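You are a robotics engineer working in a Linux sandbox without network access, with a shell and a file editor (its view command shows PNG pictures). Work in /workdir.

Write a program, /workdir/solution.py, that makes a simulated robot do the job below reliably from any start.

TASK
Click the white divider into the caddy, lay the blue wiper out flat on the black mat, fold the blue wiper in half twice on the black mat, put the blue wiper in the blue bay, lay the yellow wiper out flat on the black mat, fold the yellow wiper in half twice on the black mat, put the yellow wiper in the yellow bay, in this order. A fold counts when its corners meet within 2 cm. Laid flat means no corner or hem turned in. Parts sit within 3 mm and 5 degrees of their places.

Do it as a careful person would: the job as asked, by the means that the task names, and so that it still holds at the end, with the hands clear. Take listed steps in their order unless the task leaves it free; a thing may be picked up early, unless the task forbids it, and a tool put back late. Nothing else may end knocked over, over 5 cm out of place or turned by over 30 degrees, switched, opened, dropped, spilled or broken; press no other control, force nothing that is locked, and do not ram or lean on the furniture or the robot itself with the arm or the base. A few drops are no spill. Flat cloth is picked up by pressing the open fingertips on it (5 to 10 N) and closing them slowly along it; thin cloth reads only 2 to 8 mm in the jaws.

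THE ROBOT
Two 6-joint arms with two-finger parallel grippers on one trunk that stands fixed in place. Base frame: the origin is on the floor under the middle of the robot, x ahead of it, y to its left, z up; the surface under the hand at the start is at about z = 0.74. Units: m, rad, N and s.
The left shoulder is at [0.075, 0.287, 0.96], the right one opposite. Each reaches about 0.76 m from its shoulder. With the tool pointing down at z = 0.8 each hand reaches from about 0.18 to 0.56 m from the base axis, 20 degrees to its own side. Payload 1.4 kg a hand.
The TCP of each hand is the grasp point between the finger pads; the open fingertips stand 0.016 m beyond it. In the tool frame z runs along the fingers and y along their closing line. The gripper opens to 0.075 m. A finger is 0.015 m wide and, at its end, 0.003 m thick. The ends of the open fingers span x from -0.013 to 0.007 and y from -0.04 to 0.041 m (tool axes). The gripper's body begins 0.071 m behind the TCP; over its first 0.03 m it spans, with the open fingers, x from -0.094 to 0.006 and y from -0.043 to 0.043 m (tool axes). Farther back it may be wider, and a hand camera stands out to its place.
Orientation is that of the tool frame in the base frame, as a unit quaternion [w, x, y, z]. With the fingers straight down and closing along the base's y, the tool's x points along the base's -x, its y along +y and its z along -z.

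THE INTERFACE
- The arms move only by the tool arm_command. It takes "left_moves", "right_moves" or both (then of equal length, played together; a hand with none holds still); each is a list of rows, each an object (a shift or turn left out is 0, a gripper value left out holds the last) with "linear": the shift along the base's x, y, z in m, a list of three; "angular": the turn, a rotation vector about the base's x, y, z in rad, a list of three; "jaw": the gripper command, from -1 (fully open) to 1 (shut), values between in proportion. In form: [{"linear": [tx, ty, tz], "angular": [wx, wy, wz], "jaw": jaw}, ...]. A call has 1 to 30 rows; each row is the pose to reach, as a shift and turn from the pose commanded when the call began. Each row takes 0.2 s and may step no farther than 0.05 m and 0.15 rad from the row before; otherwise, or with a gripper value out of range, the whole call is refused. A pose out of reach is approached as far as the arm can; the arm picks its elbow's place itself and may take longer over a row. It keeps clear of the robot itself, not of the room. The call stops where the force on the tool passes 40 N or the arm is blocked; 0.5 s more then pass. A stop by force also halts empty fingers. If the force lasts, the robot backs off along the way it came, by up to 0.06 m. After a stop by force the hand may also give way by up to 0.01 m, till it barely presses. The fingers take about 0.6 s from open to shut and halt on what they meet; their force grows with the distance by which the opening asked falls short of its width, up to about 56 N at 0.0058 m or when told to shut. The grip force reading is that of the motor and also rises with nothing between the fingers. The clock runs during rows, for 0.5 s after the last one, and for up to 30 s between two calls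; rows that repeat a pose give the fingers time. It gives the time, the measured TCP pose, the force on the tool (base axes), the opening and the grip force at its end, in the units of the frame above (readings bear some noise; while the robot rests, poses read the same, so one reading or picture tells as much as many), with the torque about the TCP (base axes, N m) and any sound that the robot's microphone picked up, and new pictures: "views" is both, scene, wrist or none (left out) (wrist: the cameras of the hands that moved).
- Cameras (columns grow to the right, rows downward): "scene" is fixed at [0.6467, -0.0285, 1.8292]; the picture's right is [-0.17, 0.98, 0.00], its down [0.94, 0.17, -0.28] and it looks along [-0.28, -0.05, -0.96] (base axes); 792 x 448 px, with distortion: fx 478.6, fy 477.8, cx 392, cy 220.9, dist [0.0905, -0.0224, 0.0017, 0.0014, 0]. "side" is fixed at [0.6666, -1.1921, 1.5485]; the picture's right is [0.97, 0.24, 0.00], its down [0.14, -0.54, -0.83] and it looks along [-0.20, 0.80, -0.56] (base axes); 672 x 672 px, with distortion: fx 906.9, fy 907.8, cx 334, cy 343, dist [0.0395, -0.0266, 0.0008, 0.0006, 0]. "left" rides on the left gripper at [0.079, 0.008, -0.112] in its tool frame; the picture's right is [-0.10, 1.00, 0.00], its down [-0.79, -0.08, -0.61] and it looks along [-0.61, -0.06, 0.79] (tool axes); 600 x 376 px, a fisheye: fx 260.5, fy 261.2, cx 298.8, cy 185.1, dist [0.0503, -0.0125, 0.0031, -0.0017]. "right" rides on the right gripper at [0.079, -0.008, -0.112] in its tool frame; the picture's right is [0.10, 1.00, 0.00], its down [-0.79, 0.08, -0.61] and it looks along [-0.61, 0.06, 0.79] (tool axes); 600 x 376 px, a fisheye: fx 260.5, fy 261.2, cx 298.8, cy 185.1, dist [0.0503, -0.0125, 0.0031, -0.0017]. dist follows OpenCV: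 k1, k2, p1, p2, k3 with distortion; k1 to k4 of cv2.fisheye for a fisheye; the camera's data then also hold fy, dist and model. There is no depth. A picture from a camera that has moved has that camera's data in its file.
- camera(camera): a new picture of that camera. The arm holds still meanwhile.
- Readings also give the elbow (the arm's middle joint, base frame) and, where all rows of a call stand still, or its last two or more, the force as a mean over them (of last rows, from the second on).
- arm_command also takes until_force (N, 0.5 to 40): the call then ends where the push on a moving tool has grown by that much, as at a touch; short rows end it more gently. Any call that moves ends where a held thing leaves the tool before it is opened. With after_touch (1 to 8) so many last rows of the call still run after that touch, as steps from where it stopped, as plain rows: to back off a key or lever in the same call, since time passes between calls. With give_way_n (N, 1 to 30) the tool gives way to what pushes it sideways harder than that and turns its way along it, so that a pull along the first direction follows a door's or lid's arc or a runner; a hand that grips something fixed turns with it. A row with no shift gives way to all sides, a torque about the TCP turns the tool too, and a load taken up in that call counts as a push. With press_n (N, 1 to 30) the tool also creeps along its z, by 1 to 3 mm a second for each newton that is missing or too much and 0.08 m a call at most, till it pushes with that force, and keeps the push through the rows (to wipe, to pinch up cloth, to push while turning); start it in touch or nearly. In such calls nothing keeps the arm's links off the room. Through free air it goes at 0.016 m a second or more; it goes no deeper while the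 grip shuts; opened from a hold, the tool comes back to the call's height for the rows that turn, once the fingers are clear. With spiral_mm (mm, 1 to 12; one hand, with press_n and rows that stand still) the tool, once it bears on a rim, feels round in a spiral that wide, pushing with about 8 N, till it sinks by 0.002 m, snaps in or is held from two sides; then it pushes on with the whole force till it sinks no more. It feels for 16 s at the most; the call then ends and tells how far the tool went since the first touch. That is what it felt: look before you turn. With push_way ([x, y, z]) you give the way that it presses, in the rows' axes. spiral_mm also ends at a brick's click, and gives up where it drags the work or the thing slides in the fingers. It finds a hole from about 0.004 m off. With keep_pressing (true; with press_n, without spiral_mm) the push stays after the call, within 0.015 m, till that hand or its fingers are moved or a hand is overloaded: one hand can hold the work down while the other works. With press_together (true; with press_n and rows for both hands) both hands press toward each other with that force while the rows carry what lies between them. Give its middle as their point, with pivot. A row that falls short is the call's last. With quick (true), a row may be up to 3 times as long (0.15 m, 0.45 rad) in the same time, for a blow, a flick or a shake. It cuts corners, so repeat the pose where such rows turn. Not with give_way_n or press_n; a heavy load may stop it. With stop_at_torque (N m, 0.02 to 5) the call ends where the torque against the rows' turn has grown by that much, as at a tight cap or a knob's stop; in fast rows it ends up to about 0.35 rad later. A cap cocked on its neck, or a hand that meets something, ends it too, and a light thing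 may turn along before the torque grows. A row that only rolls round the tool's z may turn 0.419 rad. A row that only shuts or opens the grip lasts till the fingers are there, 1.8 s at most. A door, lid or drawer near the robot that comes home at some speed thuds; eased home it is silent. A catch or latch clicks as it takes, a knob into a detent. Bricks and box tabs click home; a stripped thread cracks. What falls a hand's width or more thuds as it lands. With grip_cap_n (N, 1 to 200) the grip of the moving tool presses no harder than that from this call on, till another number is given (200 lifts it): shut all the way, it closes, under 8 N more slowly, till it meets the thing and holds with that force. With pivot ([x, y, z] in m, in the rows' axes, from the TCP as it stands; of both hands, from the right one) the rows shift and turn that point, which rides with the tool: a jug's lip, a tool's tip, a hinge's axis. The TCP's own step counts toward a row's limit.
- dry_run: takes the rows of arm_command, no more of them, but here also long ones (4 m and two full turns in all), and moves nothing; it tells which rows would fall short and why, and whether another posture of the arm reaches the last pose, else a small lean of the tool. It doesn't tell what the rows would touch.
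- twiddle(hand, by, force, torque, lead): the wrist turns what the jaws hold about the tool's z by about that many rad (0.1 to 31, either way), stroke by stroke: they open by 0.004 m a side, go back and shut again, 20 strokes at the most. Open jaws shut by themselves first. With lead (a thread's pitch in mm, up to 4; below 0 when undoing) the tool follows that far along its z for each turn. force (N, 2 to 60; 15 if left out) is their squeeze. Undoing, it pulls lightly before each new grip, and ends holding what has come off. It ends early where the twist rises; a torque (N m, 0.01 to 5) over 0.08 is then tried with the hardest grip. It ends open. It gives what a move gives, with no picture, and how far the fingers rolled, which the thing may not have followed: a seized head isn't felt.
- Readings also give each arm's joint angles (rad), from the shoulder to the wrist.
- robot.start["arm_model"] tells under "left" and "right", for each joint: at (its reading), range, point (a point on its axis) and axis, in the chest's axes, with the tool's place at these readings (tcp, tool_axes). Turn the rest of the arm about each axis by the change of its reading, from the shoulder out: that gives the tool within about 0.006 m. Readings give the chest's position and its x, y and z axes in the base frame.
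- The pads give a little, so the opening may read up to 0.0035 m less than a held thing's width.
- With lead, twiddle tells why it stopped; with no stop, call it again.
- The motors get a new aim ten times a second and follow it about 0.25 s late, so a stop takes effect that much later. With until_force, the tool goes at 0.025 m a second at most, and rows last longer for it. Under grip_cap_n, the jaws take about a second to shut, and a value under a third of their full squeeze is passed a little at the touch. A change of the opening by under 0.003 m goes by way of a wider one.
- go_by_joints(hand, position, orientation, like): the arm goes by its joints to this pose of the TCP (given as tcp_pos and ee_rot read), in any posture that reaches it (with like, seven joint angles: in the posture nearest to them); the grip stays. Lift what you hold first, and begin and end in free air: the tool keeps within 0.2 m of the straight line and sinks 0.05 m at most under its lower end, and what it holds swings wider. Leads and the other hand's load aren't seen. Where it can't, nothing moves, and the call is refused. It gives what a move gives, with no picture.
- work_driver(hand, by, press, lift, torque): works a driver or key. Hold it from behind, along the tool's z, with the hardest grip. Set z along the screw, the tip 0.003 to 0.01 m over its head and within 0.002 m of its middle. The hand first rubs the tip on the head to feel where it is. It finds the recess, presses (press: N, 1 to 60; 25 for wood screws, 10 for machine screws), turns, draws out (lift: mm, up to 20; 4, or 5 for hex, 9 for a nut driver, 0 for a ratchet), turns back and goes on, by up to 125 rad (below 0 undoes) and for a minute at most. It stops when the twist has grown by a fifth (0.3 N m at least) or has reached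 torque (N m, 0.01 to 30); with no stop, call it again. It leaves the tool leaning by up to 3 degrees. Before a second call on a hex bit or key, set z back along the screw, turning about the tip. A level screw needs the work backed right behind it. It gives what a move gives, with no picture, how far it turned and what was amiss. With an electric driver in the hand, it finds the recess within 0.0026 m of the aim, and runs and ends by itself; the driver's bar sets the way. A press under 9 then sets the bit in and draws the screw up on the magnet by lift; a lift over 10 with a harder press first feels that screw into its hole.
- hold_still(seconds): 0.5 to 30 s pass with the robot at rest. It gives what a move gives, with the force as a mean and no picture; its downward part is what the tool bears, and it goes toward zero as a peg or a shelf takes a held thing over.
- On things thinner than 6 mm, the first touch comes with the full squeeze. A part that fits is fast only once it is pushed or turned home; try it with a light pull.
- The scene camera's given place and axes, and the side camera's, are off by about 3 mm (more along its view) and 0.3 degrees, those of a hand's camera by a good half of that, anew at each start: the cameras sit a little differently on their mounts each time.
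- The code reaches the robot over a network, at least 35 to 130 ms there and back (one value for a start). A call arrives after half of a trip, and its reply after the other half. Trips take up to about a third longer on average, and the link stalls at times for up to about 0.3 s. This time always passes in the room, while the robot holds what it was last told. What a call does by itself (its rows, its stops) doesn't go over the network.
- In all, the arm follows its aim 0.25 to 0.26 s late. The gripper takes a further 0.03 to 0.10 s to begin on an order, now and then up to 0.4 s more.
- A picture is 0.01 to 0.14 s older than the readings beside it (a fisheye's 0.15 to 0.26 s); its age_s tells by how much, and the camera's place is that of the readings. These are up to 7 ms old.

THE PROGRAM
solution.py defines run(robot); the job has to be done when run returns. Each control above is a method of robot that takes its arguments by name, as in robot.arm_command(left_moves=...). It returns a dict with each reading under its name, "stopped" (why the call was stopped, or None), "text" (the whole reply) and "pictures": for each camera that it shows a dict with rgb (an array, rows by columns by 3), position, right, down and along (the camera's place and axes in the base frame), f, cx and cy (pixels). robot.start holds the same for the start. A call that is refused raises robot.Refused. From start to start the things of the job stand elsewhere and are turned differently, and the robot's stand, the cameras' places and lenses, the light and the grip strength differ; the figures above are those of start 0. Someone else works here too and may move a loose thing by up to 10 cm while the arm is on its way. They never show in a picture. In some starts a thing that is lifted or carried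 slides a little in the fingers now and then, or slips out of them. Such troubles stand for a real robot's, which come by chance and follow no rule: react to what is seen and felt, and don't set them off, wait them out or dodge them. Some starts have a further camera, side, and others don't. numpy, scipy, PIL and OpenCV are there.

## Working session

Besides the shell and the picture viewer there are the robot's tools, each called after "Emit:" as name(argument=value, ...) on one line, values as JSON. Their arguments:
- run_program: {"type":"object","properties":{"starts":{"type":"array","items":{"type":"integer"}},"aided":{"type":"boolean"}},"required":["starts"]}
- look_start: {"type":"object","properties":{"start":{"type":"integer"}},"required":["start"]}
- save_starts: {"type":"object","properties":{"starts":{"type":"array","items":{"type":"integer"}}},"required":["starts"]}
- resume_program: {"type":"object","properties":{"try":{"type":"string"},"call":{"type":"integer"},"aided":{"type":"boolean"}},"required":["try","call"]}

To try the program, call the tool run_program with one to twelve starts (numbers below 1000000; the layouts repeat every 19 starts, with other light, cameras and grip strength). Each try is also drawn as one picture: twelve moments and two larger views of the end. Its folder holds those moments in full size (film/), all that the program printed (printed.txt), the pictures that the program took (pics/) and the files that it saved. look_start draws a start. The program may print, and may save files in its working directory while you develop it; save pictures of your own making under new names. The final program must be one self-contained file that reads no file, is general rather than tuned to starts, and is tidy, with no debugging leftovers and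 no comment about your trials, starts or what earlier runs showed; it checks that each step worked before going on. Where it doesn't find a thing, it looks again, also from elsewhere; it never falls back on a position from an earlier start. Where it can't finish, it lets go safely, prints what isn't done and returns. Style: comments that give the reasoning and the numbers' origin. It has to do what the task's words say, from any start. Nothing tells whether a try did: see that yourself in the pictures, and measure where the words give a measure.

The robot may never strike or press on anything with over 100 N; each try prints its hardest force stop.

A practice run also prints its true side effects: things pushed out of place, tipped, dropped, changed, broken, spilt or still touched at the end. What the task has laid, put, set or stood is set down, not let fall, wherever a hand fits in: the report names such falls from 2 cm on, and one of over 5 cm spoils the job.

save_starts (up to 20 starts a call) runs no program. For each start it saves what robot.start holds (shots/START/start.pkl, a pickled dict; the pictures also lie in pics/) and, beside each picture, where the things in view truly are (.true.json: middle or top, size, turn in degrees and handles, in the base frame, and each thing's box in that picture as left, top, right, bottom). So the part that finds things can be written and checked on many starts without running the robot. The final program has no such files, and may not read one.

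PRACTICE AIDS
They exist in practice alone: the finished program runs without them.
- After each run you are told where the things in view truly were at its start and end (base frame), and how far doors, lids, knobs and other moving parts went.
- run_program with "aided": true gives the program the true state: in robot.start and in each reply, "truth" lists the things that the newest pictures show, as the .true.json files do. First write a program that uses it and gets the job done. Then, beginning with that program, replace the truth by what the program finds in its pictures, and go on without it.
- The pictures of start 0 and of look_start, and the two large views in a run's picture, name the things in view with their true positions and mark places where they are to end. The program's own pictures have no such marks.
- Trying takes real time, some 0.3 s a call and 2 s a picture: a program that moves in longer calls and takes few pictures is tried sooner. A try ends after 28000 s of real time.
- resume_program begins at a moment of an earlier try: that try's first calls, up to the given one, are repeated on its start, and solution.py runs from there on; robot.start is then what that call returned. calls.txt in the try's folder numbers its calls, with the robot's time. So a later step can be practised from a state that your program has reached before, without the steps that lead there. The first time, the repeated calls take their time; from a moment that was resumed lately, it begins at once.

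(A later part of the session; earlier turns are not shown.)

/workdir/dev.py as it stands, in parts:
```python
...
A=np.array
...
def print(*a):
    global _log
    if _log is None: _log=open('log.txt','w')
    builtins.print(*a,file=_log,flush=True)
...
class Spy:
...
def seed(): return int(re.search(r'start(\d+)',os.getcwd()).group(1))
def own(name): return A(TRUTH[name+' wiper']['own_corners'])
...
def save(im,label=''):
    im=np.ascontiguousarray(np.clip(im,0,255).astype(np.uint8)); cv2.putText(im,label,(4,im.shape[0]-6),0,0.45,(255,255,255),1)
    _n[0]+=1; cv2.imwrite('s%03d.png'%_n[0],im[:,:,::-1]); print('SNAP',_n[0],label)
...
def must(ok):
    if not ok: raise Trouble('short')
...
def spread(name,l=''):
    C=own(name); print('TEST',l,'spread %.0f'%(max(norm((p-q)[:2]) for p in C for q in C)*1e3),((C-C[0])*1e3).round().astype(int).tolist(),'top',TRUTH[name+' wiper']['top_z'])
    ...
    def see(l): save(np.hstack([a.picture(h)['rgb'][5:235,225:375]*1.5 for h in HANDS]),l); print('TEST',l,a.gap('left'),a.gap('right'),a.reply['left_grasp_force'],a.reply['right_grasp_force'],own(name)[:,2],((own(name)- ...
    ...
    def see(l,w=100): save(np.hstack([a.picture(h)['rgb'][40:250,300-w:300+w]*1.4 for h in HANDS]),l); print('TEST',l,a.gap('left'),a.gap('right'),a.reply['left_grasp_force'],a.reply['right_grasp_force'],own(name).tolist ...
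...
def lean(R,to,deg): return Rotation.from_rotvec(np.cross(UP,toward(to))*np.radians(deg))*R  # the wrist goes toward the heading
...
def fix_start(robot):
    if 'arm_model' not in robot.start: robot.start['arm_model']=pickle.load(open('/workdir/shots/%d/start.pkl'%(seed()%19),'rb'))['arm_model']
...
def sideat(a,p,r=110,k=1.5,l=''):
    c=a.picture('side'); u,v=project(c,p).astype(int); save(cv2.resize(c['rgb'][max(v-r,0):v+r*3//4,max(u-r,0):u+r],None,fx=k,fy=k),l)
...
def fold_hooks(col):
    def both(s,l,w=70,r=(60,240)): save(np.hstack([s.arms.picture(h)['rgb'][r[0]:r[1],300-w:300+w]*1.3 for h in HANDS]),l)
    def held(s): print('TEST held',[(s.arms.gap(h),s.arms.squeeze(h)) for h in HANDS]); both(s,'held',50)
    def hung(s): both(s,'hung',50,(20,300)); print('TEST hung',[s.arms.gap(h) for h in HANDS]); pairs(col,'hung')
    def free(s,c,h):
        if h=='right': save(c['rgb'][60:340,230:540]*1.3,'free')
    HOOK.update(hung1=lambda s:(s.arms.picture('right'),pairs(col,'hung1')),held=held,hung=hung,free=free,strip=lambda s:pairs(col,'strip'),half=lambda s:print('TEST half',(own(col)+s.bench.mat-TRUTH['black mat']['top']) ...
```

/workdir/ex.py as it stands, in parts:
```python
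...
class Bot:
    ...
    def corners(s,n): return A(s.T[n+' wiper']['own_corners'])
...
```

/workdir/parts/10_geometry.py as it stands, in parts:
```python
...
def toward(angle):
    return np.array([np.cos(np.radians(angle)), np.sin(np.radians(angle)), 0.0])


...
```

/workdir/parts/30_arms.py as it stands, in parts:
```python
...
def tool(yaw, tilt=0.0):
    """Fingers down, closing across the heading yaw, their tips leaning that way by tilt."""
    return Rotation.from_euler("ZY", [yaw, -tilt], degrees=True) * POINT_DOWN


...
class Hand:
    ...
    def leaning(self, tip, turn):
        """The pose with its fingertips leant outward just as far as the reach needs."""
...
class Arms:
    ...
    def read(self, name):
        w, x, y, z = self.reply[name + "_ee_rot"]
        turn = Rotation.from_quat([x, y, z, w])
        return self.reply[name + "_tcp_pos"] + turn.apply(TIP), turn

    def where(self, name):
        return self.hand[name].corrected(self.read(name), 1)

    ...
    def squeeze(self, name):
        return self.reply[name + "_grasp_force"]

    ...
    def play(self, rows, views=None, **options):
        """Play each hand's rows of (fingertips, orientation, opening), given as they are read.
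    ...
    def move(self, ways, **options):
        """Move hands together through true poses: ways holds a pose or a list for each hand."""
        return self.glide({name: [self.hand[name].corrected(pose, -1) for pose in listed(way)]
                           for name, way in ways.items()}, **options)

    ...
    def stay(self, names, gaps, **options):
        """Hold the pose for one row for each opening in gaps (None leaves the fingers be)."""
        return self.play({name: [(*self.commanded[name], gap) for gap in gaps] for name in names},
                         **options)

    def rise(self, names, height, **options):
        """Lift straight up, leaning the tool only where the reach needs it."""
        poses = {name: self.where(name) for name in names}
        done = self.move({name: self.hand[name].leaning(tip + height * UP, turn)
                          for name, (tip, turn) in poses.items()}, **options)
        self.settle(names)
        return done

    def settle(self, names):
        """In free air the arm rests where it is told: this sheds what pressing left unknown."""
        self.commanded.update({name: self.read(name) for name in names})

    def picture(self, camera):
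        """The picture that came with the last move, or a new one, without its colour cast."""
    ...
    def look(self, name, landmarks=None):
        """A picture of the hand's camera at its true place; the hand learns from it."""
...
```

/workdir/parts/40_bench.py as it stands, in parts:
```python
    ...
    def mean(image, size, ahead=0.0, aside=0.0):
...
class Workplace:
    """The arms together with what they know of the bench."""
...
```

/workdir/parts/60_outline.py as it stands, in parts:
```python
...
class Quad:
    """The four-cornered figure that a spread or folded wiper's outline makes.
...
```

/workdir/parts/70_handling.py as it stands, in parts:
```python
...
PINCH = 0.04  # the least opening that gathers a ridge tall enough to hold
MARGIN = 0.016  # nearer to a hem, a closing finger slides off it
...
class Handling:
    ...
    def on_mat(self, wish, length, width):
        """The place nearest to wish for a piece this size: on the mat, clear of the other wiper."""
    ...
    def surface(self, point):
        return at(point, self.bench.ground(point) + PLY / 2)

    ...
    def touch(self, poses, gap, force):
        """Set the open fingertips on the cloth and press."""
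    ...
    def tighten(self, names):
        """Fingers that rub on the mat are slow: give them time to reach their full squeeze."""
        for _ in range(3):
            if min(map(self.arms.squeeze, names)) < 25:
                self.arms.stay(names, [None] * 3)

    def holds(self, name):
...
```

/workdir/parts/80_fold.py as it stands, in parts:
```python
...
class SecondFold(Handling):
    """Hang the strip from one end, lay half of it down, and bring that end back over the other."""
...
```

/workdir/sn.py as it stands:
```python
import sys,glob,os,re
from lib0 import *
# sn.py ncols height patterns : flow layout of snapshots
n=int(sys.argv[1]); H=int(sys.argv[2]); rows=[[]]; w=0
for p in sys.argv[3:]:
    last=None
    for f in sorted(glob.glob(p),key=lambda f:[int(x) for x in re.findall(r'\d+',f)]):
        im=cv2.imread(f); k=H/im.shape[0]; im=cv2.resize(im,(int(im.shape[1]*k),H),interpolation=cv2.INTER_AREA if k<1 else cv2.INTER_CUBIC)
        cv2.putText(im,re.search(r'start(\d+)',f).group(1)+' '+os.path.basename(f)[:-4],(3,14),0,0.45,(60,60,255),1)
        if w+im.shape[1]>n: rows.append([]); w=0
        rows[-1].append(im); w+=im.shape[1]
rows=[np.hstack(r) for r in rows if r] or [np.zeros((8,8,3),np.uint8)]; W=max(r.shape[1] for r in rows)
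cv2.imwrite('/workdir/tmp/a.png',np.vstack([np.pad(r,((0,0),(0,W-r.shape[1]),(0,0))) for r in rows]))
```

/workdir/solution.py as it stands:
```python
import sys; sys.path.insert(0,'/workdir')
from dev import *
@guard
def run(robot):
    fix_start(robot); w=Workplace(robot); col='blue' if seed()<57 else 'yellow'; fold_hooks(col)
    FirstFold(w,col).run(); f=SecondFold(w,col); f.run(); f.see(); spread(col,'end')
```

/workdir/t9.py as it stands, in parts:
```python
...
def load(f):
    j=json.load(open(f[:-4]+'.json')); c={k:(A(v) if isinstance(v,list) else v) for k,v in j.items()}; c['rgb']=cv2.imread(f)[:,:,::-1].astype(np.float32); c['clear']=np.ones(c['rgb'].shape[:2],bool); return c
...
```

Emit:
resume_program(try="013_start2", call=46, aided=true)

```text
start 2: the program ran to its end; ended at 246 s after 37 calls; force stops 0; side effects: none; picture: runs/078_start2/film.png
truly, at the start (base frame, m): white divider middle [0.424, -0.333, 0.771], turned 2.0 degrees; blue wiper middle [0.321, 0.248, 0.762], its own corners [[0.276, 0.338, 0.741], [0.282, 0.236, 0.741], [0.331, 0.142, 0.741], [0.39, 0.315, 0.743]], 30% lying open; black mat top [0.47, -0.09, 0.743], turned -90.0 degrees; blue bay top [0.356, -0.46, 0.744], turned -90.0 degrees; yellow wiper middle [0.576, 0.195, 0.758], its own corners [[0.566, 0.26, 0.741], [0.625, 0.181, 0.741], [0.621, 0.081, 0.744], [0.458, 0.233, 0.741]], 33% lying open; yellow bay top [0.544, -0.46, 0.744], turned -90.0 degrees; wiper caddy middle [0.45, -0.46, 0.758], turned -90.0 degrees
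truly, at the end (base frame, m): white divider middle [0.424, -0.333, 0.771], turned 2.0 degrees; blue wiper middle [0.43, -0.013, 0.752], its own corners [[0.383, -0.039, 0.744], [0.48, 0.076, 0.748], [0.366, -0.079, 0.754], [0.365, -0.11, 0.745]], 31% lying open; black mat top [0.47, -0.09, 0.743], turned -90.0 degrees; blue bay top [0.356, -0.46, 0.744], turned -90.0 degrees; yellow wiper middle [0.576, 0.195, 0.758], its own corners [[0.566, 0.26, 0.741], [0.625, 0.181, 0.741], [0.621, 0.081, 0.744], [0.458, 0.233, 0.741]], 33% lying open; yellow bay top [0.544, -0.46, 0.744], turned -90.0 degrees; wiper caddy middle [0.45, -0.46, 0.758], turned -90.0 degrees; folded blue t-shirt middle [0.452, 0.801, 0.769], turned -89.0 degrees; folded blue t-shirt middle [0.46, 0.792, 0.749], turned -91.0 degrees
```

Emit:
resume_program(try="068_start63", call=32, aided=true)

```text
start 63: the program ran to its end; ended at 209 s after 45 calls; force stops 0; side effects: none; picture: runs/079_start63/film.png
truly, at the start (base frame, m): white divider middle [0.374, -0.18, 0.771], turned 0.0 degrees; blue wiper middle [0.258, 0.406, 0.758], its own corners [[0.194, 0.498, 0.741], [0.236, 0.398, 0.741], [0.264, 0.302, 0.741], [0.332, 0.482, 0.743]], 32% lying open; black mat top [0.42, 0.06, 0.743], turned -90.0 degrees; blue bay top [0.306, -0.31, 0.744], turned -90.0 degrees; yellow wiper middle [0.522, 0.423, 0.757], its own corners [[0.493, 0.494, 0.741], [0.582, 0.436, 0.741], [0.597, 0.344, 0.741], [0.404, 0.427, 0.741]], 34% lying open; yellow bay top [0.494, -0.31, 0.744], turned -90.0 degrees; wiper caddy middle [0.4, -0.31, 0.758], turned -90.0 degrees
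truly, at the end (base frame, m): white divider middle [0.374, -0.18, 0.771], turned 0.0 degrees; blue wiper middle [0.258, 0.406, 0.758], its own corners [[0.194, 0.498, 0.741], [0.236, 0.398, 0.741], [0.264, 0.302, 0.741], [0.333, 0.481, 0.743]], 32% lying open; black mat top [0.42, 0.06, 0.743], turned -90.0 degrees; blue bay top [0.306, -0.31, 0.744], turned -90.0 degrees; yellow wiper middle [0.415, -0.053, 0.749], its own corners [[0.351, -0.124, 0.744], [0.36, -0.127, 0.751], [0.361, -0.125, 0.745], [0.34, -0.108, 0.744]], 27% lying open; yellow bay top [0.494, -0.31, 0.744], turned -90.0 degrees; wiper caddy middle [0.4, -0.31, 0.758], turned -90.0 degrees
```

```bash
cd /workdir && ./lg '07[89]' 240 '>>|Trouble|Error|TEST|line '
```

```text
16:56:19
== 078_start2 83 245.8 s
hung1 pairs [-21.   5.  -2.] [-14.   1.   2.] top 0.909
strip [143. 288. 144. 285.] [13. 13. 15. 14.] 5 91 [-0.0963 -0.0345  0.0025]
strip pairs [-4.  6. -1.] [-3.  1. -6.] top 0.755
strip [284. 143. 283. 142.] [11. 17. 15. 15.] 3 3 [-0.0041 -0.0018  0.0025]
strip pairs [ 6.  4. -1.] [ 3.  2. -7.] top 0.753
held [(0.0024, 46.1), (0.0019, 47.0)]
hung [0.0024, 0.0019]
hung pairs [41. 72. -9.] [ -63.  159. -116.] top 1.025
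free left [0.347 0.059 0.743] [-23.  30.   0.]
free right [ 0.362  -0.1056  0.743 ] [-8.  7.  0.]
half [[0.385, -0.036, 0.744], [0.515, 0.072, 0.751], [0.536, -0.1, 0.855], [0.363, -0.106, 0.745]]
free left [0.352 0.058 0.743] [ 5. -1.  0.]
free right [ 0.362  -0.1046  0.743 ] [0. 1. 0.]
half [[0.385, -0.036, 0.744], [0.5, 0.075, 0.755], [0.426, -0.086, 0.794], [0.363, -0.106, 0.745]]
down spread 217 [[0, 0, 0], [91, 117, 0], [11, -49, 30], [-18, -71, 2]] top 0.779
end spread 219 [[0, 0, 0], [97, 115, 4], [-17, -40, 10], [-18, -71, 1]] top 0.778
== 079_start63 77 208.5 s
hung1 pairs [ 9.  4. -2.] [29.  7. -2.] top 0.909
strip [141. 285. 140. 288.] [17. 17. 15. 17.] 2 88 [-0.0588  0.0499  0.0025]
strip pairs [3. 4. 4.] [2. 8. 0.] top 0.751
>> right hand out of reach, approached as far as the arm can: row 1 (row 1: the arm would meet the other arm; short by 0.015 m and 0.0 rad)
>> right hand out of reach, approached as far as the arm can: row 1 (row 1: the arm would meet the other arm; short by 0.02 m and 0.0 rad)
strip [283. 142. 288. 141.] [17. 13. 15. 17.] 2 4 [ 0.0011 -0.0007  0.0025]
strip pairs [ 5. -3.  4.] [7. 0. 2.] top 0.754
held [(0.0051, 8.6), (0.0055, 6.7)]
hung [0.0052, 0.0034]
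hung pairs [ 11. -18.   8.] [-6. -1.  7.] top 1.028
free left [0.33   0.0186 0.743 ] [-40. -26.   0.]
free right [ 0.341  -0.1231  0.743 ] [-29. -27.   0.]
half [[0.357, -0.124, 0.744], [0.533, -0.1, 0.854], [0.539, -0.099, 0.847], [0.346, -0.108, 0.744]]
free left [0.342  0.0196 0.743 ] [12.  1.  0.]
free right [ 0.341  -0.1181  0.743 ] [0. 5. 0.]
half [[0.353, -0.123, 0.744], [0.395, -0.127, 0.785], [0.401, -0.125, 0.778], [0.342, -0.106, 0.744]]
down spread 38 [[0, 0, 0], [17, -2, 21], [23, 0, 14], [-11, 17, 0]] top 0.776
end spread 28 [[0, 0, 0], [9, -3, 7], [10, -1, 1], [-11, 16, 0]] top 0.767
```

View /workdir/tmp/a.png

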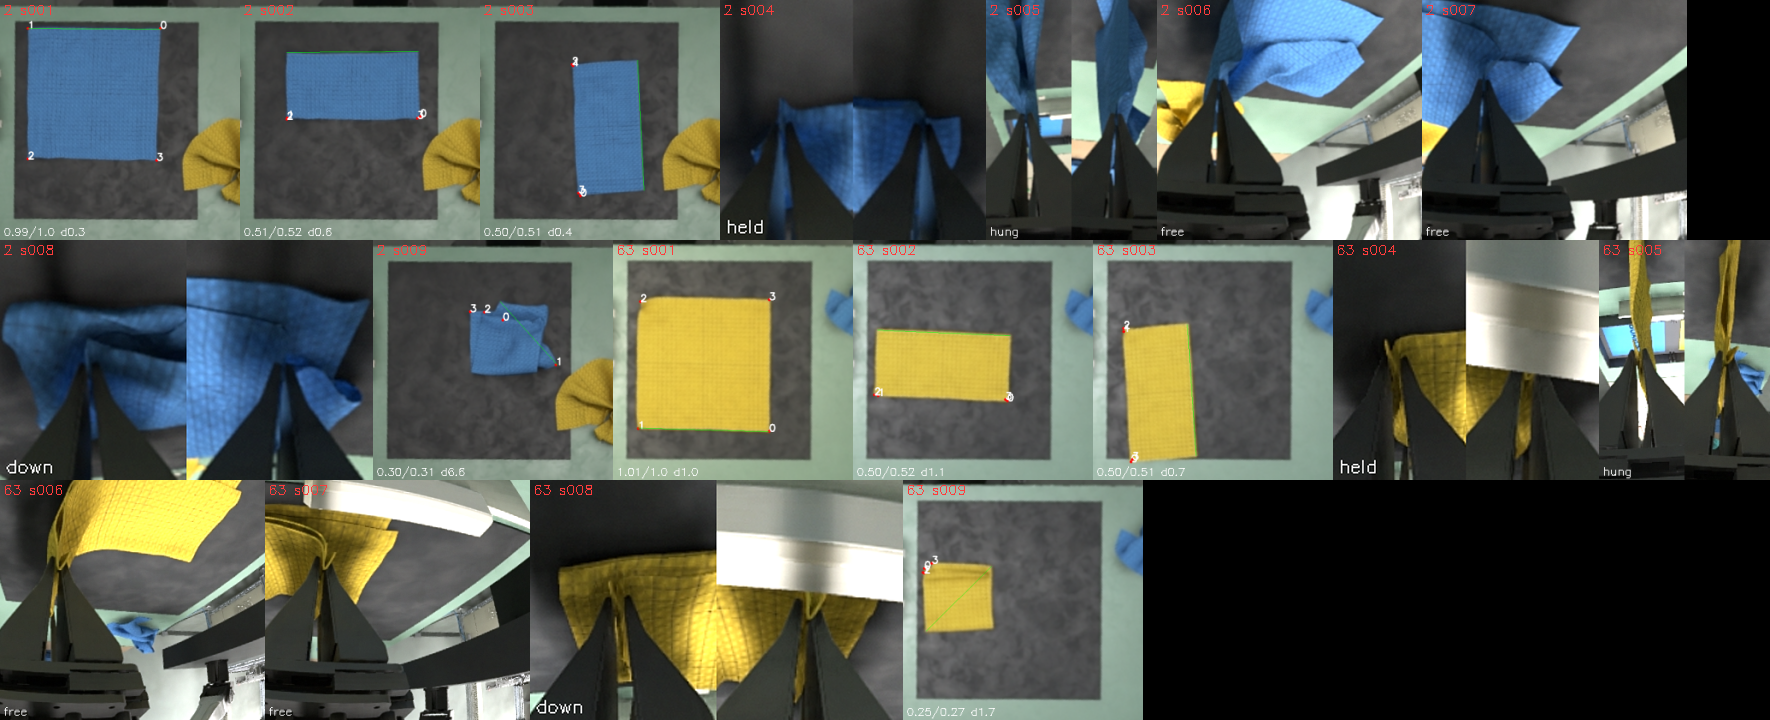

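```bash
cd /workdir && for n in 021 022 023 024 025 026 027 028 029 030 031 032 033 034 035 036 037 038 039 040 041 042 043 044 045 046 047 048 049 050; do d=$(ls -d runs/${n}_* | head -1); echo "== $n $(grep -o 'd_fold[0-9A-Za-z]*([^)]*)' $d/solution.py | head -2 | tr '\n' ' ' | cut -c1-90)"; grep TEST $d/log.txt | sed 's/^TEST //; s/\[\[.*\]\]//' | cut -c1-75 | head -5 | tr '\n' ';'; echo; done; grep -B1 -A2 "meet the other" runs/079*/log.txt | cut -c1-190
```

```text
== 021 d_fold2(a,name) 
0.07 0.07 8 gap 0.0094 11.6 moved [-21.  25.  27. -29.];laid spread 84  top 0.777;free spread 80  top 0.777;regrip 8.6 7.0 spread 65  top 0.785;laid spread 65  top 0.794;
== 022 

== 023 d_fold2b(a,name) 
 pairs [-2.  4. -1.] [-2.  4. -5.] top 0.753;turned pairs [ 4.  3. -2.] [ 2.  2. -6.] top 0.751;call 6;20 0.0226 0.0194 0.2 2.2 [0.744 0.744 0.751 0.746] [-18.  19.  18. -19.];shut 0.0073 0.0075 0.1 1.7 [0.744 0.744 0.751 0.746] [-17.  21.  20. -20.];
== 024 d_fold2b(a,name,hold=0.004) 
20 0.0195 0.02 1.1 1.5 [0.744 0.744 0.749 0.745] [ -6.   8.  16. -14.];shut 0.0039 0.0037 3.4 0.0 [0.744 0.744 0.748 0.745] [ -6.   8.  18. -15.];up 0.0037 0.0039 3.1 0.0 [0.744 0.744 0.748 0.745] [ -93.   83.   86. -101.;laid spread 92  top 0.784;free spread 97  top 0.785;
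== 025 
0.05 16 0.014 2 2.2s 0.004 0.004 3.0 2.9 [-15.  21.  35. -15.];    pairs [ 3.  1. -1.] [-9.  8. -9.] top 0.76;0.05 4 0.014 2 2.2s 0.0041 0.0083 1.6 28.4 [-13.  16.  19. -19.];    pairs [ 8.  3. -1.] [-9.  8. -8.] top 0.762;0.05 8 0.014 2 2.2s 0.0051 0.0074 0.5 27.7 [-18.  12.   9. -21.];
== 026 d_fold2b(a,name,hold=0.004,gap=0.066,F=12,mg=0.017) 
20 0.0195 0.0199 1.5 1.8 [0.744 0.744 0.751 0.746] [-22.  24.  23. -23.];shut 0.0061 0.0098 16.7 41.1 [0.744 0.744 0.75  0.746] [-24.  25.  26. -29.;up 0.006 0.0097 16.4 35.0 [0.744 0.761 0.763 0.761] [-133.  141.  128. -136;laid spread 44  top 0.776;call 9;
== 027 d_fold2b(a,name,hold=0.004,gap=0.056,F=14,mg=0.016,tilt=22) 
20 0.0195 0.0195 0.1 4.9 [0.744 0.744 0.752 0.746] [-16.  20.  21. -17.];shut 0.0046 0.0092 8.4 35.6 [0.744 0.744 0.751 0.745] [-15.  22.  24. -20.];up 0.0047 0.0062 8.9 19.7 [0.744 0.764 0.768 0.762] [-115.  147.  136. -114;laid spread 46  top 0.777;    must(a.move(seq((L+drag,L+clear,0)),speed=0.1,rest=4,views='wrist')); p;
== 028 
mat [ 0.47  -0.09   0.743];[ 0.4428 -0.0255  0.9066] [ 0.4491 -0.1254  0.9059] [0.771 0.792 0.791 0.78;hang  True;toward 1:1.5 spread 34  top 0.775;hang  True;
== 029 d_foldE(a,name) 
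shut 0.0046 0.0048 5.1 4.2 ;
== 030 d_foldE(a,name,gap=0.045,hold=0.002,mg=0.025,me=0.014,tilt=29) 
shut 0.0073 0.0021 39.6 47.0 ;hang 0.0043 0.0021 17.6 46.8 ;half 0.0043 0.0021 17.7 46.6 ;xe 0.42859827302600184 0.014208463658563583;over 0.0043 0.0021 17.7 46.9 ;
== 031 d_foldA(a,name,**{31:dict() 
20 0.0232 0.0197 0.3 1.2 [0.744 0.744 0.751 0.745] [-15.  17.  17. -20.] [4;shut 0.0048 0.0049 46.1 3.2 [0.744 0.744 0.752 0.745] [-20.  17.  46. -29.];hang 0.0066 0.0044 22.9 6.5 [0.77  0.779 0.797 0.792] [-252.   13.   -5. -2;laid spread 44  top 0.774;free spread 44  top 0.771;
== 032 d_foldA(a,name,**{31:dict() 
20 0.0196 0.0196 1.2 0.1 [0.744 0.744 0.751 0.746] [-2. 11. 18. -6.] [18. 1;shut 0.0059 0.0041 18.6 1.9 [0.744 0.744 0.75  0.745] [ -4.  12.  21. -11.];hang 0.0057 0.0037 18.6 0.4 [0.744 0.746 0.763 0.762] [-221.   10.    6. -2;laid spread 31  top 0.773;free spread 33  top 0.773;
== 033 d_foldA(a,name,**{31:dict() 
20 0.0193 0.0189 4.3 0.1 [0.744 0.744 0.751 0.746] [-11.  22.  22. -14.] [8;shut 0.0068 0.0033 18.5 54.7 [0.744 0.744 0.75  0.745] [-10.  26.  28. -18.;hang 0.0068 0.0033 19.1 55.0 [0.748 0.778 0.783 0.77 ] [-261.   26.   13. -;laid spread 41  top 0.77;free spread 40  top 0.767;
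== 034 
two spread 65  top 0.986;one spread 83  top 0.993;shaken spread 82  top 0.992;laid spread 83  top 0.987;laid spread 82  top 0.984;
== 035 
shut right gap 4.2 f 14 [1 2] ;up right gap 4.2 f 12 [1 2] ;
== 036 
shut right gap 3.8 f 23 [1 2] ;up right gap 3.3 f 20 [1 2] ;shut right gap 2.8 f 26 [0 3] ;up right gap 2.9 f 25 [0 3] ;
== 037 d_foldP(a,name,**{37:{},38:dict(tilt=dict(left=38,right=6) 

== 038 d_foldP(a,name,**{37:{},38:dict(tilt=dict(left=38,right=6) 

== 039 d_foldP(a,name) 
press 0.0435 0.0438 0.0 0.0 ;shut 0.0032 0.0028 5.8 2.1 ;
== 040 d_foldQ(a,name,way={40:180,41:270}[runno() 
hang 0.0021 0.0035 22.7 9.0 ;half 0.0021 0.0035 22.1 9.4 ;xe 0.4066345654320572 0.06383468929467397;down 0.0021 0.0035 22.1 8.9 ;open 0.0449 0.0455 0.1 0.2 ;
== 041 d_foldQ(a,name,way={40:180,41:270}[runno() 
hang 0.0026 0.0035 16.8 9.6 ;half 0.0026 0.0035 17.4 9.7 ;xe 0.46101121413869095 0.002380450664855049;down 0.0026 0.0035 16.8 10.2 ;open 0.045 0.0448 0.1 0.1 ;
== 042 d_foldC(a,name,xfree=0.52) 
moved [-0.0095  0.029   0.    ];
== 043 d_foldC(a,name,xfree=0.52,lw=90,tl=35,t2=(35,0) 
moved [-0.0045  0.001   0.    ];half 0.0026 0.0022 11.0 2.0 ;xe 0.537826008403544 0.01823949475199223;
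== 044 
{'roll': 6} right gap 2.2 f 0 [1 2] ;    pairs [ 5.  3. -2.] [ 6. -2. -8.] top 0.757;{'roll': 6, 'more': 8} right gap 2.1 f 3 [1 2] ;    pairs [ 8.  5. -1.] [ 6. -2. -6.] top 0.756;{'roll': 10} right gap 2.3 f 4 [1 2] ;
== 045 
{'roll': 1, 'F': 14} right gap 2.3 f 1 [1 2] ;{'roll': -1, 'F': 14} right gap 2.2 f 4 [1 2] ;{'roll': 3, 'F': 20} right gap 2.0 f 4 [1 2] ;{'roll': 1, 'F': 20} right gap 2.6 f 24 [1 2] ;{'roll': 1, 'F': 14, 'bite': 0.034} right gap 3.1 f 8 [1 2] ;
== 046 d_foldC(a,name,xfree=0.5,lw=90,tl=35,t2=(35,0) 
moved [-0.01    0.0065  0.    ];half 0.0019 0.003 55.2 7.6 ;xe 0.5318602274383519 -0.0027222862141981097;down 0.0019 0.0031 54.4 8.2 ;open 0.0298 0.0299 0.1 0.1 ;
== 047 d_foldC(a,name,xfree=0.51,tl=39,t2=(39,3) 
left pairs [ 5.  2. -2.] [ 1. -1. -4.] top 0.766;moved [-0.0035  0.      0.    ];
== 048 d_foldC(a,name,xfree=0.51,tl=39,t2=(39,14) 
right pairs [ 4.  3. -2.] [ -1. -11.  -9.] top 0.77; right gap 3.4 f 12 [1 2] ;left pairs [ 4.  2. -2.] [ -1. -11.  -9.] top 0.77;half 0.0017 0.0033 13.7 11.0 ;xe 0.4936808978361288 -0.005506563331126816;
== 049 d_foldC(a,name,xfree=0.5,tl=39,t2=(39,14) 
right pairs [ 5.  3. -2.] [ 1. -9. -8.] top 0.764; right gap 4.6 f 0 [1 2] ;left pairs [ 5.  3. -2.] [ 1. -9. -8.] top 0.764;half 0.003 0.0047 18.8 1.3 ;xe 0.48244316515540064 0.011581671798725686;
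== 050 d_foldC(a,name,xfree=0.5,tl=39,t2=(39,14) 
right pairs [ 5.  3. -2.] [ -1.   2. -12.] top 0.763; right gap 4.0 f 3 [1 2] ;left pairs [ 4.  3. -2.] [ -1.   2. -12.] top 0.763;half 0.0016 0.0039 34.3 2.1 ;xe 0.48339037159327947 -0.011301827152113286;
#21 e_up/turn/slide/rise/glide t150(+0.7) | l [0.5695, -0.0283, 0.7883] F[1.8, 0.1, -2.1] gap 29.3 g0 | r [0.3841, -0.0256, 0.7691] F[0.6, 0.7, 0.0] gap 29.7 g0
      >> right hand out of reach, approached as far as the arm can: row 1 (row 1: the arm would meet the other arm; short by 0.015 m and 0.0 rad)
#22 overview/park/travel/glide t151(+0.8) | l [0.5689, -0.0276, 0.8088] F[-4.2, 1.9, -0.4] gap 29.3 g0 | r [0.3846, -0.0254, 0.7794] F[0.5, 0.0, -1.1] gap 29.7 g0
      >> right hand out of reach, approached as far as the arm can: row 1 (row 1: the arm would meet the other arm; short by 0.02 m and 0.0 rad)
#23 overview/park/travel/glide t157(+6.2) | l [0.1081, 0.5746, 0.9415] F[-0.29, 0.22, -0.54] gap 29.3 g0
#24 overview/park/travel/glide t162(+5.2) | r [0.1084, -0.5674, 0.9461] F[-0.77, 1.36, -0.79] gap 29.7 g0
```

```bash
cd /workdir && sed -n 200,228p dev.py; for n in 048 049 050; do grep -o 'd_foldC.*' runs/${n}_*/solution.py; grep "TEST.*spread" runs/${n}_*/log.txt; done; python3 sn.py 1950 230 "runs/049*/s*.png"; grep -A4 "scoop/touch/stay" runs/079*/log.txt | cut -c1-200
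```

```text
def d_plough(a,h,pin,out,gap,F=14,roll=2,hold=0.002,n=5,share=0.9,yaw=None,more=0,tilt=0):
    """pin: where the pinning finger stands; out: heading to the other finger"""
    o=toward(out); b=a.hand[h].bearing(pin)
    if yaw is None: yaw=min((out+90,out-90),key=lambda y:abs(wrap(y-b)))
    p=at(pin,0.745)+o*gap/2+(toward(yaw)*0.007+UP*0.003)*(tilt>5); R=Rotation.from_rotvec(np.cross(UP,o)*np.radians(roll))*tool(yaw,tilt)
    must(a.move({h:(p+0.07*UP,R)},gap=gap,rest=1,views='wrist')); a.settle([h]); a.look(h)
    must(a.move({h:[(p+.015*UP,R),(p+.002*UP,R)]},speed=0.06)); a.stay([h],[None]*4,press_n=F)
    q,S=a.commanded[h]
    a.play({h:[(q-share*o*(gap-g)/2,lean(S,out,more*(1-g/gap)**2),g) for g in list(np.linspace(gap,hold,n+1)[1:])+[hold]]},press_n=F,views='wrist'); tipview(a.picture(h),'shut %.1f %.0f'%(a.gap(h)*1e3,a.reply[h+'_grasp_force']))
    return yaw
def lean(R,to,deg): return Rotation.from_rotvec(np.cross(UP,toward(to))*np.radians(deg))*R  # the wrist goes toward the heading
def d_held(a,h,name,l=''):
    C=own(name); p=a.where(h)[0]; i=np.sort(np.argsort(norm(C-p,axis=1))[:2]); print('TEST',l,h,'gap %.1f f %.0f'%(a.gap(h)*1e3,a.reply[h+'_grasp_force']),i,((C[i]-p)*1e3).round().tolist())
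def d_foldC(a,name,lw=180,bite=0.024,out=0.014,mg=0.015,xfree=0.53,zrel=0.018,tl=45,t2=(30,18),flip=0,hold=0.002,over=0.012,F=14):
    c,v,u=d_strip(name); u=u*np.sign(u[1]); v=v*np.sign(v[0]); C=own(name); held=np.argsort(C@v)[:2]; free=np.argsort(C@v)[2:]; gap=bite+out; H=heading(v); K=at(C[held].mean(0),0.745)
    def see(l,w=100,hs=HANDS): save(np.hstack([a.picture(h)['rgb'][30:260,300-w:300+w]*1.4 for h in hs]),l); print('TEST',l,a.gap('left'),a.gap('right'),a.reply['left_grasp_force'],a.reply['right_grasp_force'],own(name).tolist())
    K2=K; pr=K+v*bite+u*0.016; yr=d_plough(a,'right',pr,H+180,gap,hold=hold,F=F)
    a.move({'right':(pr+0.003*UP,lean(tool(yr),H-90,t2[1]))},views='wrist'); pairs(name,'right'); d_held(a,'right',name)
    pl=K+v*bite+u*(0.14-mg); yl=d_plough(a,'left',pl,H+180,gap,hold=0.001,F=8,tilt=tl); pairs(name,'left')
    P={'left':(pl,lean(tool(yl),H+90,t2[0])),'right':(pr,lean(tool(yr),H-90,t2[1]))}
    def go(*ws): return {h:[(p+UP*z+(x-pr[0])*v,lean(R,180,t)) for x,z,t in ws] for h,(p,R) in P.items()}
    L=0.285-bite; xc=xfree-0.1425; r=0.1425-bite
    must(a.move(go((pr[0],0.02,0),(0.36,0.36+L+0.07-xfree,10),(xc,r+0.015,0)),speed=0.07,rest=2,views='wrist')); a.settle(HANDS); [a.look(h) for h in HANDS]; see('half',200,['right'])
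    e=own(name)[free].mean(0); xe=pr[0]+(e-pr)@v-bite+over; du=(e-K2)@u; print('TEST xe',xe,du)
    P={h:(p+du*u,R) for h,(p,R) in P.items()}
    must(a.move(go((xe-0.01,0.04,flip),(xe,zrel,flip)),speed=0.06,rest=2,views='wrist')); see('down',150,['right'])
    o={'left':v if lw==180 else u,'right':v}
    a.play({h:[(a.commanded[h][0]+o[h]*g/2,a.commanded[h][1],g) for g in(0.015,0.03,0.045,0.045)] for h in HANDS},views='wrist'); tipview(a.picture('right'),'open')
    a.move({h:(a.where(h)[0]+0.06*UP+0.03*SIDE[h]*u,a.where(h)[1]) for h in HANDS},speed=0.06,views='wrist'); tipview(a.picture('right'),'off'); spread(name,'free'); d_park(a); sideview(a,name)
d_foldC(a,name,xfree=0.51,tl=39,t2=(39,14),mg=0.015,bite=0.034)
TEST free spread 26 [[0, 0, 0], [-26, -3, 9], [-11, 0, 19], [-5, -2, 3]] top 0.769
d_foldC(a,name,xfree=0.5,tl=39,t2=(39,14),mg=0.015,**{49:dict(bite=0.034,hold=0.005),50:dict(bite=0.03,hold=0.004),51:dict(bite=0.04,hold=0.005)}[runno()])
TEST free spread 16 [[0, 0, 0], [-5, -10, 5], [10, -5, 6], [-4, -2, 2]] top 0.767
d_foldC(a,name,xfree=0.5,tl=39,t2=(39,14),mg=0.015,**{49:dict(bite=0.034,hold=0.005),50:dict(bite=0.03,hold=0.004),51:dict(bite=0.04,hold=0.005)}[runno()])
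TEST free spread 23 [[0, 0, 0], [-15, -3, 8], [8, -6, 11], [-4, -2, 2]] top 0.775
#28 fold/scoop/touch/stay t173(+1.4) | l [0.3501, 0.0083, 0.769] F[-2.21, 3.14, 11.97] gap 39.5 g0 | r [0.3612, -0.0868, 0.7618] F[0.13, -6.49, 9.95] gap 39.8 g0
#31 fold/scoop t174(+1.9) | l [0.3649, 0.0097, 0.7692] F[-2.4, 3.5, 11.0] gap 5.3 g9 | r [0.3756, -0.0859, 0.7617] F[-4.3, -3.4, 11.2] gap 5.5 g7
#32 fold/scoop/tighten/stay t176(+1.2) | l [0.3649, 0.0097, 0.7691] F[-2.6, 3.47, 11.12] gap 5.1 g9 | r [0.3756, -0.0858, 0.7617] F[-3.88, -3.64, 10.47] gap 5.5 g6
#33 fold/scoop/tighten/stay t177(+1.2) | l [0.3649, 0.0097, 0.7691] F[-2.27, 3.28, 11.05] gap 5.1 g9 | r [0.3756, -0.0858, 0.7617] F[-3.78, -3.76, 10.67] gap 5.5 g6
#34 fold/scoop/tighten/stay t178(+1.2) | l [0.3649, 0.0097, 0.7691] F[-2.43, 3.6, 11.31] gap 5.1 g9 | r [0.3757, -0.0858, 0.7617] F[-3.58, -3.57, 10.69] gap 5.5 g7
```

View /workdir/tmp/a.png

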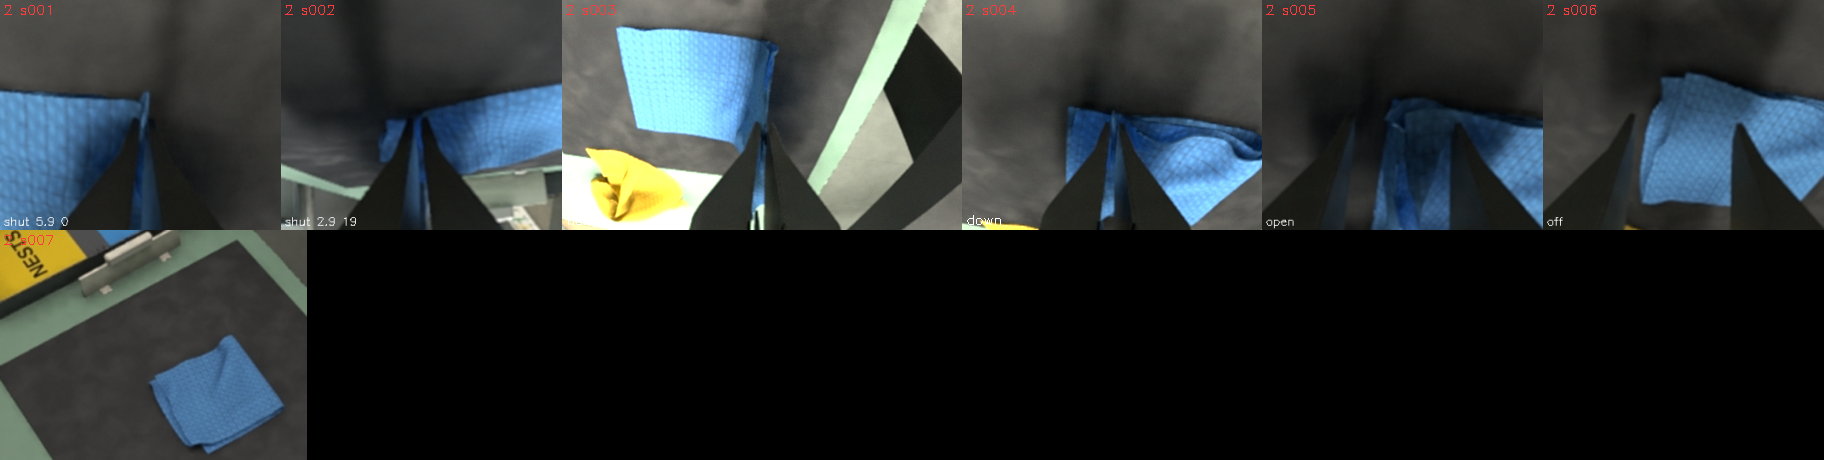

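```bash
cd /workdir && grep -h "TEST.*gap" runs/04[4589]*/log.txt runs/050*/log.txt | cut -c6-140; for d in runs/068* runs/079*; do echo -n "${d##*start}:$(grep -o ' g[0-9]*' $d/log.txt | tr -d ' g' | sort -n | tail -1) "; done; echo; grep -o "gap [0-9]\.[0-9] g[0-9]*" runs/079*/log.txt | tr '\n' ';'; python3 - <<'E'
import json
t=json.load(open('/workdir/shots/2/pics/000_scene.true.json'))
for x in (t if isinstance(t,list) else t['things']):
    if 'wiper' in x['name'] and 'caddy' not in x['name']: print(x)
E
```

```text
{'roll': 6} right gap 2.2 f 0 [1 2] [[-19.0, -19.0, -19.0], [-2.0, -14.0, 7.0]]
{'roll': 6, 'more': 8} right gap 2.1 f 3 [1 2] [[-13.0, -18.0, -7.0], [-4.0, -15.0, 9.0]]
{'roll': 10} right gap 2.3 f 4 [1 2] [[-12.0, -16.0, -26.0], [-2.0, -15.0, -3.0]]
{'roll': 6, 'F': 14} right gap 2.1 f 2 [1 2] [[-17.0, -20.0, -19.0], [-3.0, -16.0, -2.0]]
{'roll': 3, 'F': 14} right gap 2.5 f 55 [1 2] [[-3.0, -15.0, 5.0], [-2.0, -17.0, 10.0]]
{'roll': 6} right gap 2.2 f 2 [1 2] [[-15.0, -15.0, -25.0], [-2.0, -15.0, 9.0]]
{'roll': 6, 'more': 8} right gap 2.3 f 2 [1 2] [[-18.0, -17.0, -22.0], [-2.0, -14.0, 9.0]]
{'roll': 10} right gap 2.1 f 2 [1 2] [[-18.0, -20.0, -22.0], [-3.0, -11.0, 8.0]]
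{'roll': 6, 'F': 14} right gap 2.0 f 2 [1 2] [[-19.0, -20.0, -18.0], [-4.0, -10.0, 7.0]]
{'roll': 3, 'F': 14} right gap 2.7 f 19 [1 2] [[-4.0, -12.0, 5.0], [-4.0, -9.0, 24.0]]
{'roll': 6, 'more': 8, 'bite': 0.018} right gap 2.5 f 2 [1 2] [[-14.0, -19.0, -20.0], [-2.0, -10.0, 9.0]]
{'roll': 6, 'more': 8, 'bite': 0.032} right gap 2.3 f 2 [1 2] [[-10.0, -19.0, -21.0], [-2.0, -13.0, 13.0]]
{'roll': 1, 'F': 14} right gap 2.3 f 1 [1 2] [[-22.0, -16.0, -21.0], [-2.0, -15.0, 7.0]]
{'roll': -1, 'F': 14} right gap 2.2 f 4 [1 2] [[-16.0, -17.0, -13.0], [-1.0, -16.0, 7.0]]
{'roll': 3, 'F': 20} right gap 2.0 f 4 [1 2] [[-22.0, -14.0, -7.0], [-3.0, -17.0, 15.0]]
{'roll': 1, 'F': 20} right gap 2.6 f 24 [1 2] [[-3.0, -12.0, 9.0], [-3.0, -15.0, 10.0]]
{'roll': 1, 'F': 14, 'bite': 0.034} right gap 3.1 f 8 [1 2] [[-3.0, -6.0, 14.0], [-2.0, -8.0, 19.0]]
{'roll': 3, 'F': 14, 'bite': 0.034} right gap 6.9 f 36 [1 2] [[-3.0, -9.0, 7.0], [-4.0, -12.0, 18.0]]
{'roll': -1, 'F': 20, 'bite': 0.034} right gap 3.4 f 11 [1 2] [[-4.0, -17.0, 1.0], [-3.0, -16.0, -1.0]]
{'roll': 1, 'F': 14} right gap 3.7 f 9 [1 2] [[-3.0, -16.0, 9.0], [-2.0, -19.0, -1.0]]
{'roll': -1, 'F': 14} right gap 3.1 f 23 [1 2] [[-2.0, -17.0, 8.0], [-1.0, -18.0, -2.0]]
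{'roll': 3, 'F': 20} right gap 3.8 f 11 [1 2] [[-3.0, -15.0, 9.0], [-2.0, -17.0, -3.0]]
{'roll': 1, 'F': 20} right gap 3.4 f 12 [1 2] [[-3.0, -18.0, 1.0], [-2.0, -13.0, -3.0]]
{'roll': 1, 'F': 14, 'bite': 0.034} right gap 3.0 f 19 [1 2] [[-3.0, -6.0, 16.0], [-1.0, -15.0, 11.0]]
{'roll': 3, 'F': 14, 'bite': 0.034} right gap 3.0 f 18 [1 2] [[-4.0, -9.0, 14.0], [-2.0, -16.0, 11.0]]
{'roll': -1, 'F': 20, 'bite': 0.034} right gap 3.3 f 9 [1 2] [[-4.0, -11.0, -5.0], [-3.0, -17.0, 9.0]]
 right gap 3.4 f 12 [1 2] [[-3.0, -15.0, 3.0], [-2.0, -4.0, 12.0]]
 right gap 4.6 f 0 [1 2] [[-2.0, -13.0, 3.0], [-3.0, -4.0, 11.0]]
 right gap 4.0 f 3 [1 2] [[-3.0, -12.0, 2.0], [-2.0, -14.0, 14.0]]
38:57 40:55 41:52 42:50 43:48 51:59 57:57 58:57 60:0 63:56 73:32 75:55 63:56 
gap 2.6 g12;gap 2.7 g7;gap 2.6 g12;gap 2.7 g7;gap 2.6 g12;gap 2.7 g6;gap 2.6 g12;gap 2.7 g7;gap 2.4 g11;gap 2.7 g6;gap 2.4 g12;gap 2.6 g6;gap 2.4 g11;gap 2.7 g6;gap 5.3 g9;gap 5.5 g7;gap 5.1 g9;gap 5.5 g6;gap 5.1 g9;gap 5.5 g6;gap 5.1 g9;gap 5.5 g7;gap 5.2 g9;gap 3.4 g56;gap 5.2 g10;gap 3.4 g56;gap 5.2 g10;gap 3.4 g56;gap 5.2 g10;gap 3.4 g56;{'name': 'blue wiper', 'centre': [0.321, 0.248, 0.762], 'corners': [[0.283, 0.349, 0.742], [0.245, 0.248, 0.751], [0.399, 0.139, 0.754], [0.431, 0.24, 0.76]], 'top_z': 0.807, 'own_corners': [[0.276, 0.338, 0.741], [0.282, 0.236, 0.741], [0.331, 0.142, 0.741], [0.39, 0.315, 0.743]], 'lies_open': 0.3, 'box': [488, 200, 583, 279]}
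{'name': 'yellow wiper', 'centre': [0.576, 0.195, 0.758], 'corners': [[0.623, 0.266, 0.741], [0.458, 0.233, 0.741], [0.512, 0.098, 0.744], [0.621, 0.081, 0.744]], 'top_z': 0.801, 'own_corners': [[0.566, 0.26, 0.741], [0.625, 0.181, 0.741], [0.621, 0.081, 0.744], [0.458, 0.233, 0.741]], 'lies_open': 0.33, 'box': [460, 292, 552, 385]}
```

```bash
cd /workdir && cp parts/80_fold.py tmp/80_fold_zlay.py && python3 - <<'E'
p='parts/70_handling.py'; s=open(p).read()
s=s.replace("""        \"\"\"Fingers that rub on the mat are slow: give them time to reach their full squeeze.\"\"\"
        for _ in range(3):
            if min(map(self.arms.squeeze, names)) < 25:
                self.arms.stay(names, [None] * 3)
""","""        \"\"\"Fingers that rub on the mat are slow: give them time to reach their full squeeze.\"\"\"
        if min(map(self.arms.squeeze, names)) < 25:
            self.arms.stay(names, [0, 0])
""")
open(p,'w').write(s)
E
cat >> dev.py <<'E'

def d_ruck(f,quad,F=5,wide=0.072,L=55,deep=0.018,bias=0.0,way=-1,roll=0,pics=True,taut=0.002,up=0.017):
    a=f.arms; col=f.colour; C0=own(col); u=toward(quad.angle); v=toward(quad.angle+90)
    E=quad.corners[:2].mean(0)+bias*u; K=quad.corners[2:].mean(0)+bias*u
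    def side(l,p=E):
        if pics and 'side' in a.robot.start.get('pictures',{'side':0}) or pics and seed()==2: sideat(a,p,70,2.2,l)
    P={'left':(f.surface(K-MARGIN*v)+PLY*UP,tool(quad.angle-90,27)),'right':(f.surface(E+0.016*v)+PLY*UP,tool(quad.angle+90,27))}
    f.touch(P,{'left':PINCH,'right':wide},F)
    a.play({h:[(*a.commanded[h],g-d) for d in(PINCH/3,PINCH*2/3,PINCH,PINCH)] for h,g in(('left',PINCH),('right',wide))},press_n=F); f.tighten(['left'])
    a.rise(['right'],0.05)
    R=lean(tool(quad.angle),quad.angle-90,L); m=at(E,MAT_Z)
    must(a.move({'right':(m-0.03*v+0.05*UP,R)},gap=0.04,views='wrist')); a.settle(['right']); c=a.look('right')
    if pics: save(c['rgb'][40:300,170:430]*1.3,'tunnel %d'%c['located']); side('ruck')
    print('TEST moved',((own(col)-C0)@u*1e3).round(),'left gap',a.gap('left'),a.squeeze('left'))
    must(a.move({'right':[(m-0.015*v+0.021*UP,R),(m+deep*v+0.021*UP,R)]},speed=0.05,views='wrist'))
    if pics: save(a.picture('right')['rgb'][40:300,170:430]*1.3,'in')
    a.stay(['right'],[0.02,0,0],views='wrist'); print('TEST flat',a.gap('right'),a.squeeze('right'))
    if pics: save(a.picture('right')['rgb'][40:300,170:430]*1.3,'shut')
    drop=WIPER_SIDE/2-0.01; w=norm(K-E); mid=f.on_mat(A([0.42,quad.middle[1],MAT_Z]),0.15,0.15)+[way*0.06,0,0]
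    def path(*st): return {'left':[f.hand['left'].leaning(mid+[-way*s,w/2-MARGIN+taut,z],tool(-90,15)) for s,z,r in st],
        'right':[f.hand['right'].leaning(mid+[-way*s,-w/2+deep,z+up*(1-r*0.5)],Rotation.from_rotvec([0,way*np.radians(roll*r),0])*lean(tool(0),-90,L)) for s,z,r in st]}
    s0=-way*(E[0]-mid[0])
    must(a.move(path((s0,0.06,0),(drop+0.06,drop+0.02,0)),speed=0.08,rest=4,views='wrist')); spread(col,'hung'); print('TEST gaps',a.gap('left'),a.gap('right'),own(col)[:,2].min())
    if pics: save(a.picture('right')['rgb'][0:300,100:500]*1.3,'hung'); side('hung',own(col).mean(0)+0.06*UP)
    must(a.move(path((drop+0.03,drop-0.015,0),(drop-0.03,drop-0.04,0.2),(0.01,0.016,1),(0,0.009,1)),speed=0.07,views='wrist')); spread(col,'laid')
    a.play({'left':[(*a.commanded['left'],g) for g in(0.018,0.035,0.035)],'right':[(*a.commanded['right'],g) for g in(0.008,0.012,0.012)]})
    p,S=a.where('right'); q,T=a.where('left')
    a.move({'right':[(p-S.apply([0,0,0.04]),S),(p-S.apply([0,0,0.04])+0.05*UP,S)],'left':[(q+0.03*UP,T),(q+0.07*UP,T)]},speed=0.05); a.settle(HANDS)
    a.move({'right':f.hand['right'].leaning(a.where('right')[0]-[0,0.05,0],tool(20,10))})
E
cat > solution.py <<'E'
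import sys; sys.path.insert(0,'/workdir')
from dev import *
@guard
def run(robot):
    fix_start(robot); w=Workplace(robot); col='blue' if seed()<57 else 'yellow'; fold_hooks(col)
    f=SecondFold(w,col); d_ruck(f,Quad(f.see())); f.see(); spread(col,'end')
E
grep -n "" runs/078*/calls.txt | sed -n 60,66p | cut -c1-90; grep -n "" runs/079*/calls.txt | sed -n 54,59p | cut -c1-90
```

```text
60:60 179.2 s arm_command
61:61 185.9 s arm_command
62:62 188.1 s arm_command
63:63 189.6 s arm_command
64:64 195.2 s arm_command
65:65 196.4 s arm_command
66:66 203.0 s arm_command
54:54 151.0 s arm_command
55:55 157.2 s arm_command
56:56 162.4 s arm_command
57:57 162.5 s camera
58:58 169.1 s arm_command
59:59 171.2 s arm_command
```

```bash
cd /workdir && grep -E "^#(18|19|20) " runs/078*/log.txt | cut -c1-60
```

```text
#18 line_up/turn/slide/glide t195(+5.6) | l [0.5639, -0.0253
#19 e_up/turn/slide/rise/glide t196(+1.2) | l [0.5696, -0.02
#20 overview/park/travel/glide t203(+6.6) | l [0.1081, 0.563
```

Emit:
resume_program(try="078_start2", call=66, aided=true)

```text
start 2: the program ran to its end; ended at 264 s after 19 calls; force stops 0; side effects: none; picture: runs/080_start2/film.png
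truly, at the start (base frame, m): white divider middle [0.424, -0.333, 0.771], turned 2.0 degrees; blue wiper middle [0.321, 0.248, 0.762], its own corners [[0.276, 0.338, 0.741], [0.282, 0.236, 0.741], [0.331, 0.142, 0.741], [0.39, 0.315, 0.743]], 30% lying open; black mat top [0.47, -0.09, 0.743], turned -90.0 degrees; blue bay top [0.356, -0.46, 0.744], turned -90.0 degrees; yellow wiper middle [0.576, 0.195, 0.758], its own corners [[0.566, 0.26, 0.741], [0.625, 0.181, 0.741], [0.621, 0.081, 0.744], [0.458, 0.233, 0.741]], 33% lying open; yellow bay top [0.544, -0.46, 0.744], turned -90.0 degrees; wiper caddy middle [0.45, -0.46, 0.758], turned -90.0 degrees
truly, at the end (base frame, m): white divider middle [0.424, -0.333, 0.771], turned 2.0 degrees; blue wiper middle [0.42, -0.048, 0.748], its own corners [[0.485, -0.124, 0.744], [0.463, -0.126, 0.747], [0.457, -0.134, 0.744], [0.481, -0.123, 0.747]], 27% lying open; black mat top [0.47, -0.09, 0.743], turned -90.0 degrees; blue bay top [0.356, -0.46, 0.744], turned -90.0 degrees; yellow wiper middle [0.576, 0.195, 0.758], its own corners [[0.566, 0.26, 0.741], [0.625, 0.181, 0.741], [0.621, 0.081, 0.744], [0.458, 0.233, 0.741]], 33% lying open; yellow bay top [0.544, -0.46, 0.744], turned -90.0 degrees; wiper caddy middle [0.45, -0.46, 0.758], turned -90.0 degrees; folded blue t-shirt middle [0.452, 0.801, 0.769], turned -89.0 degrees
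```

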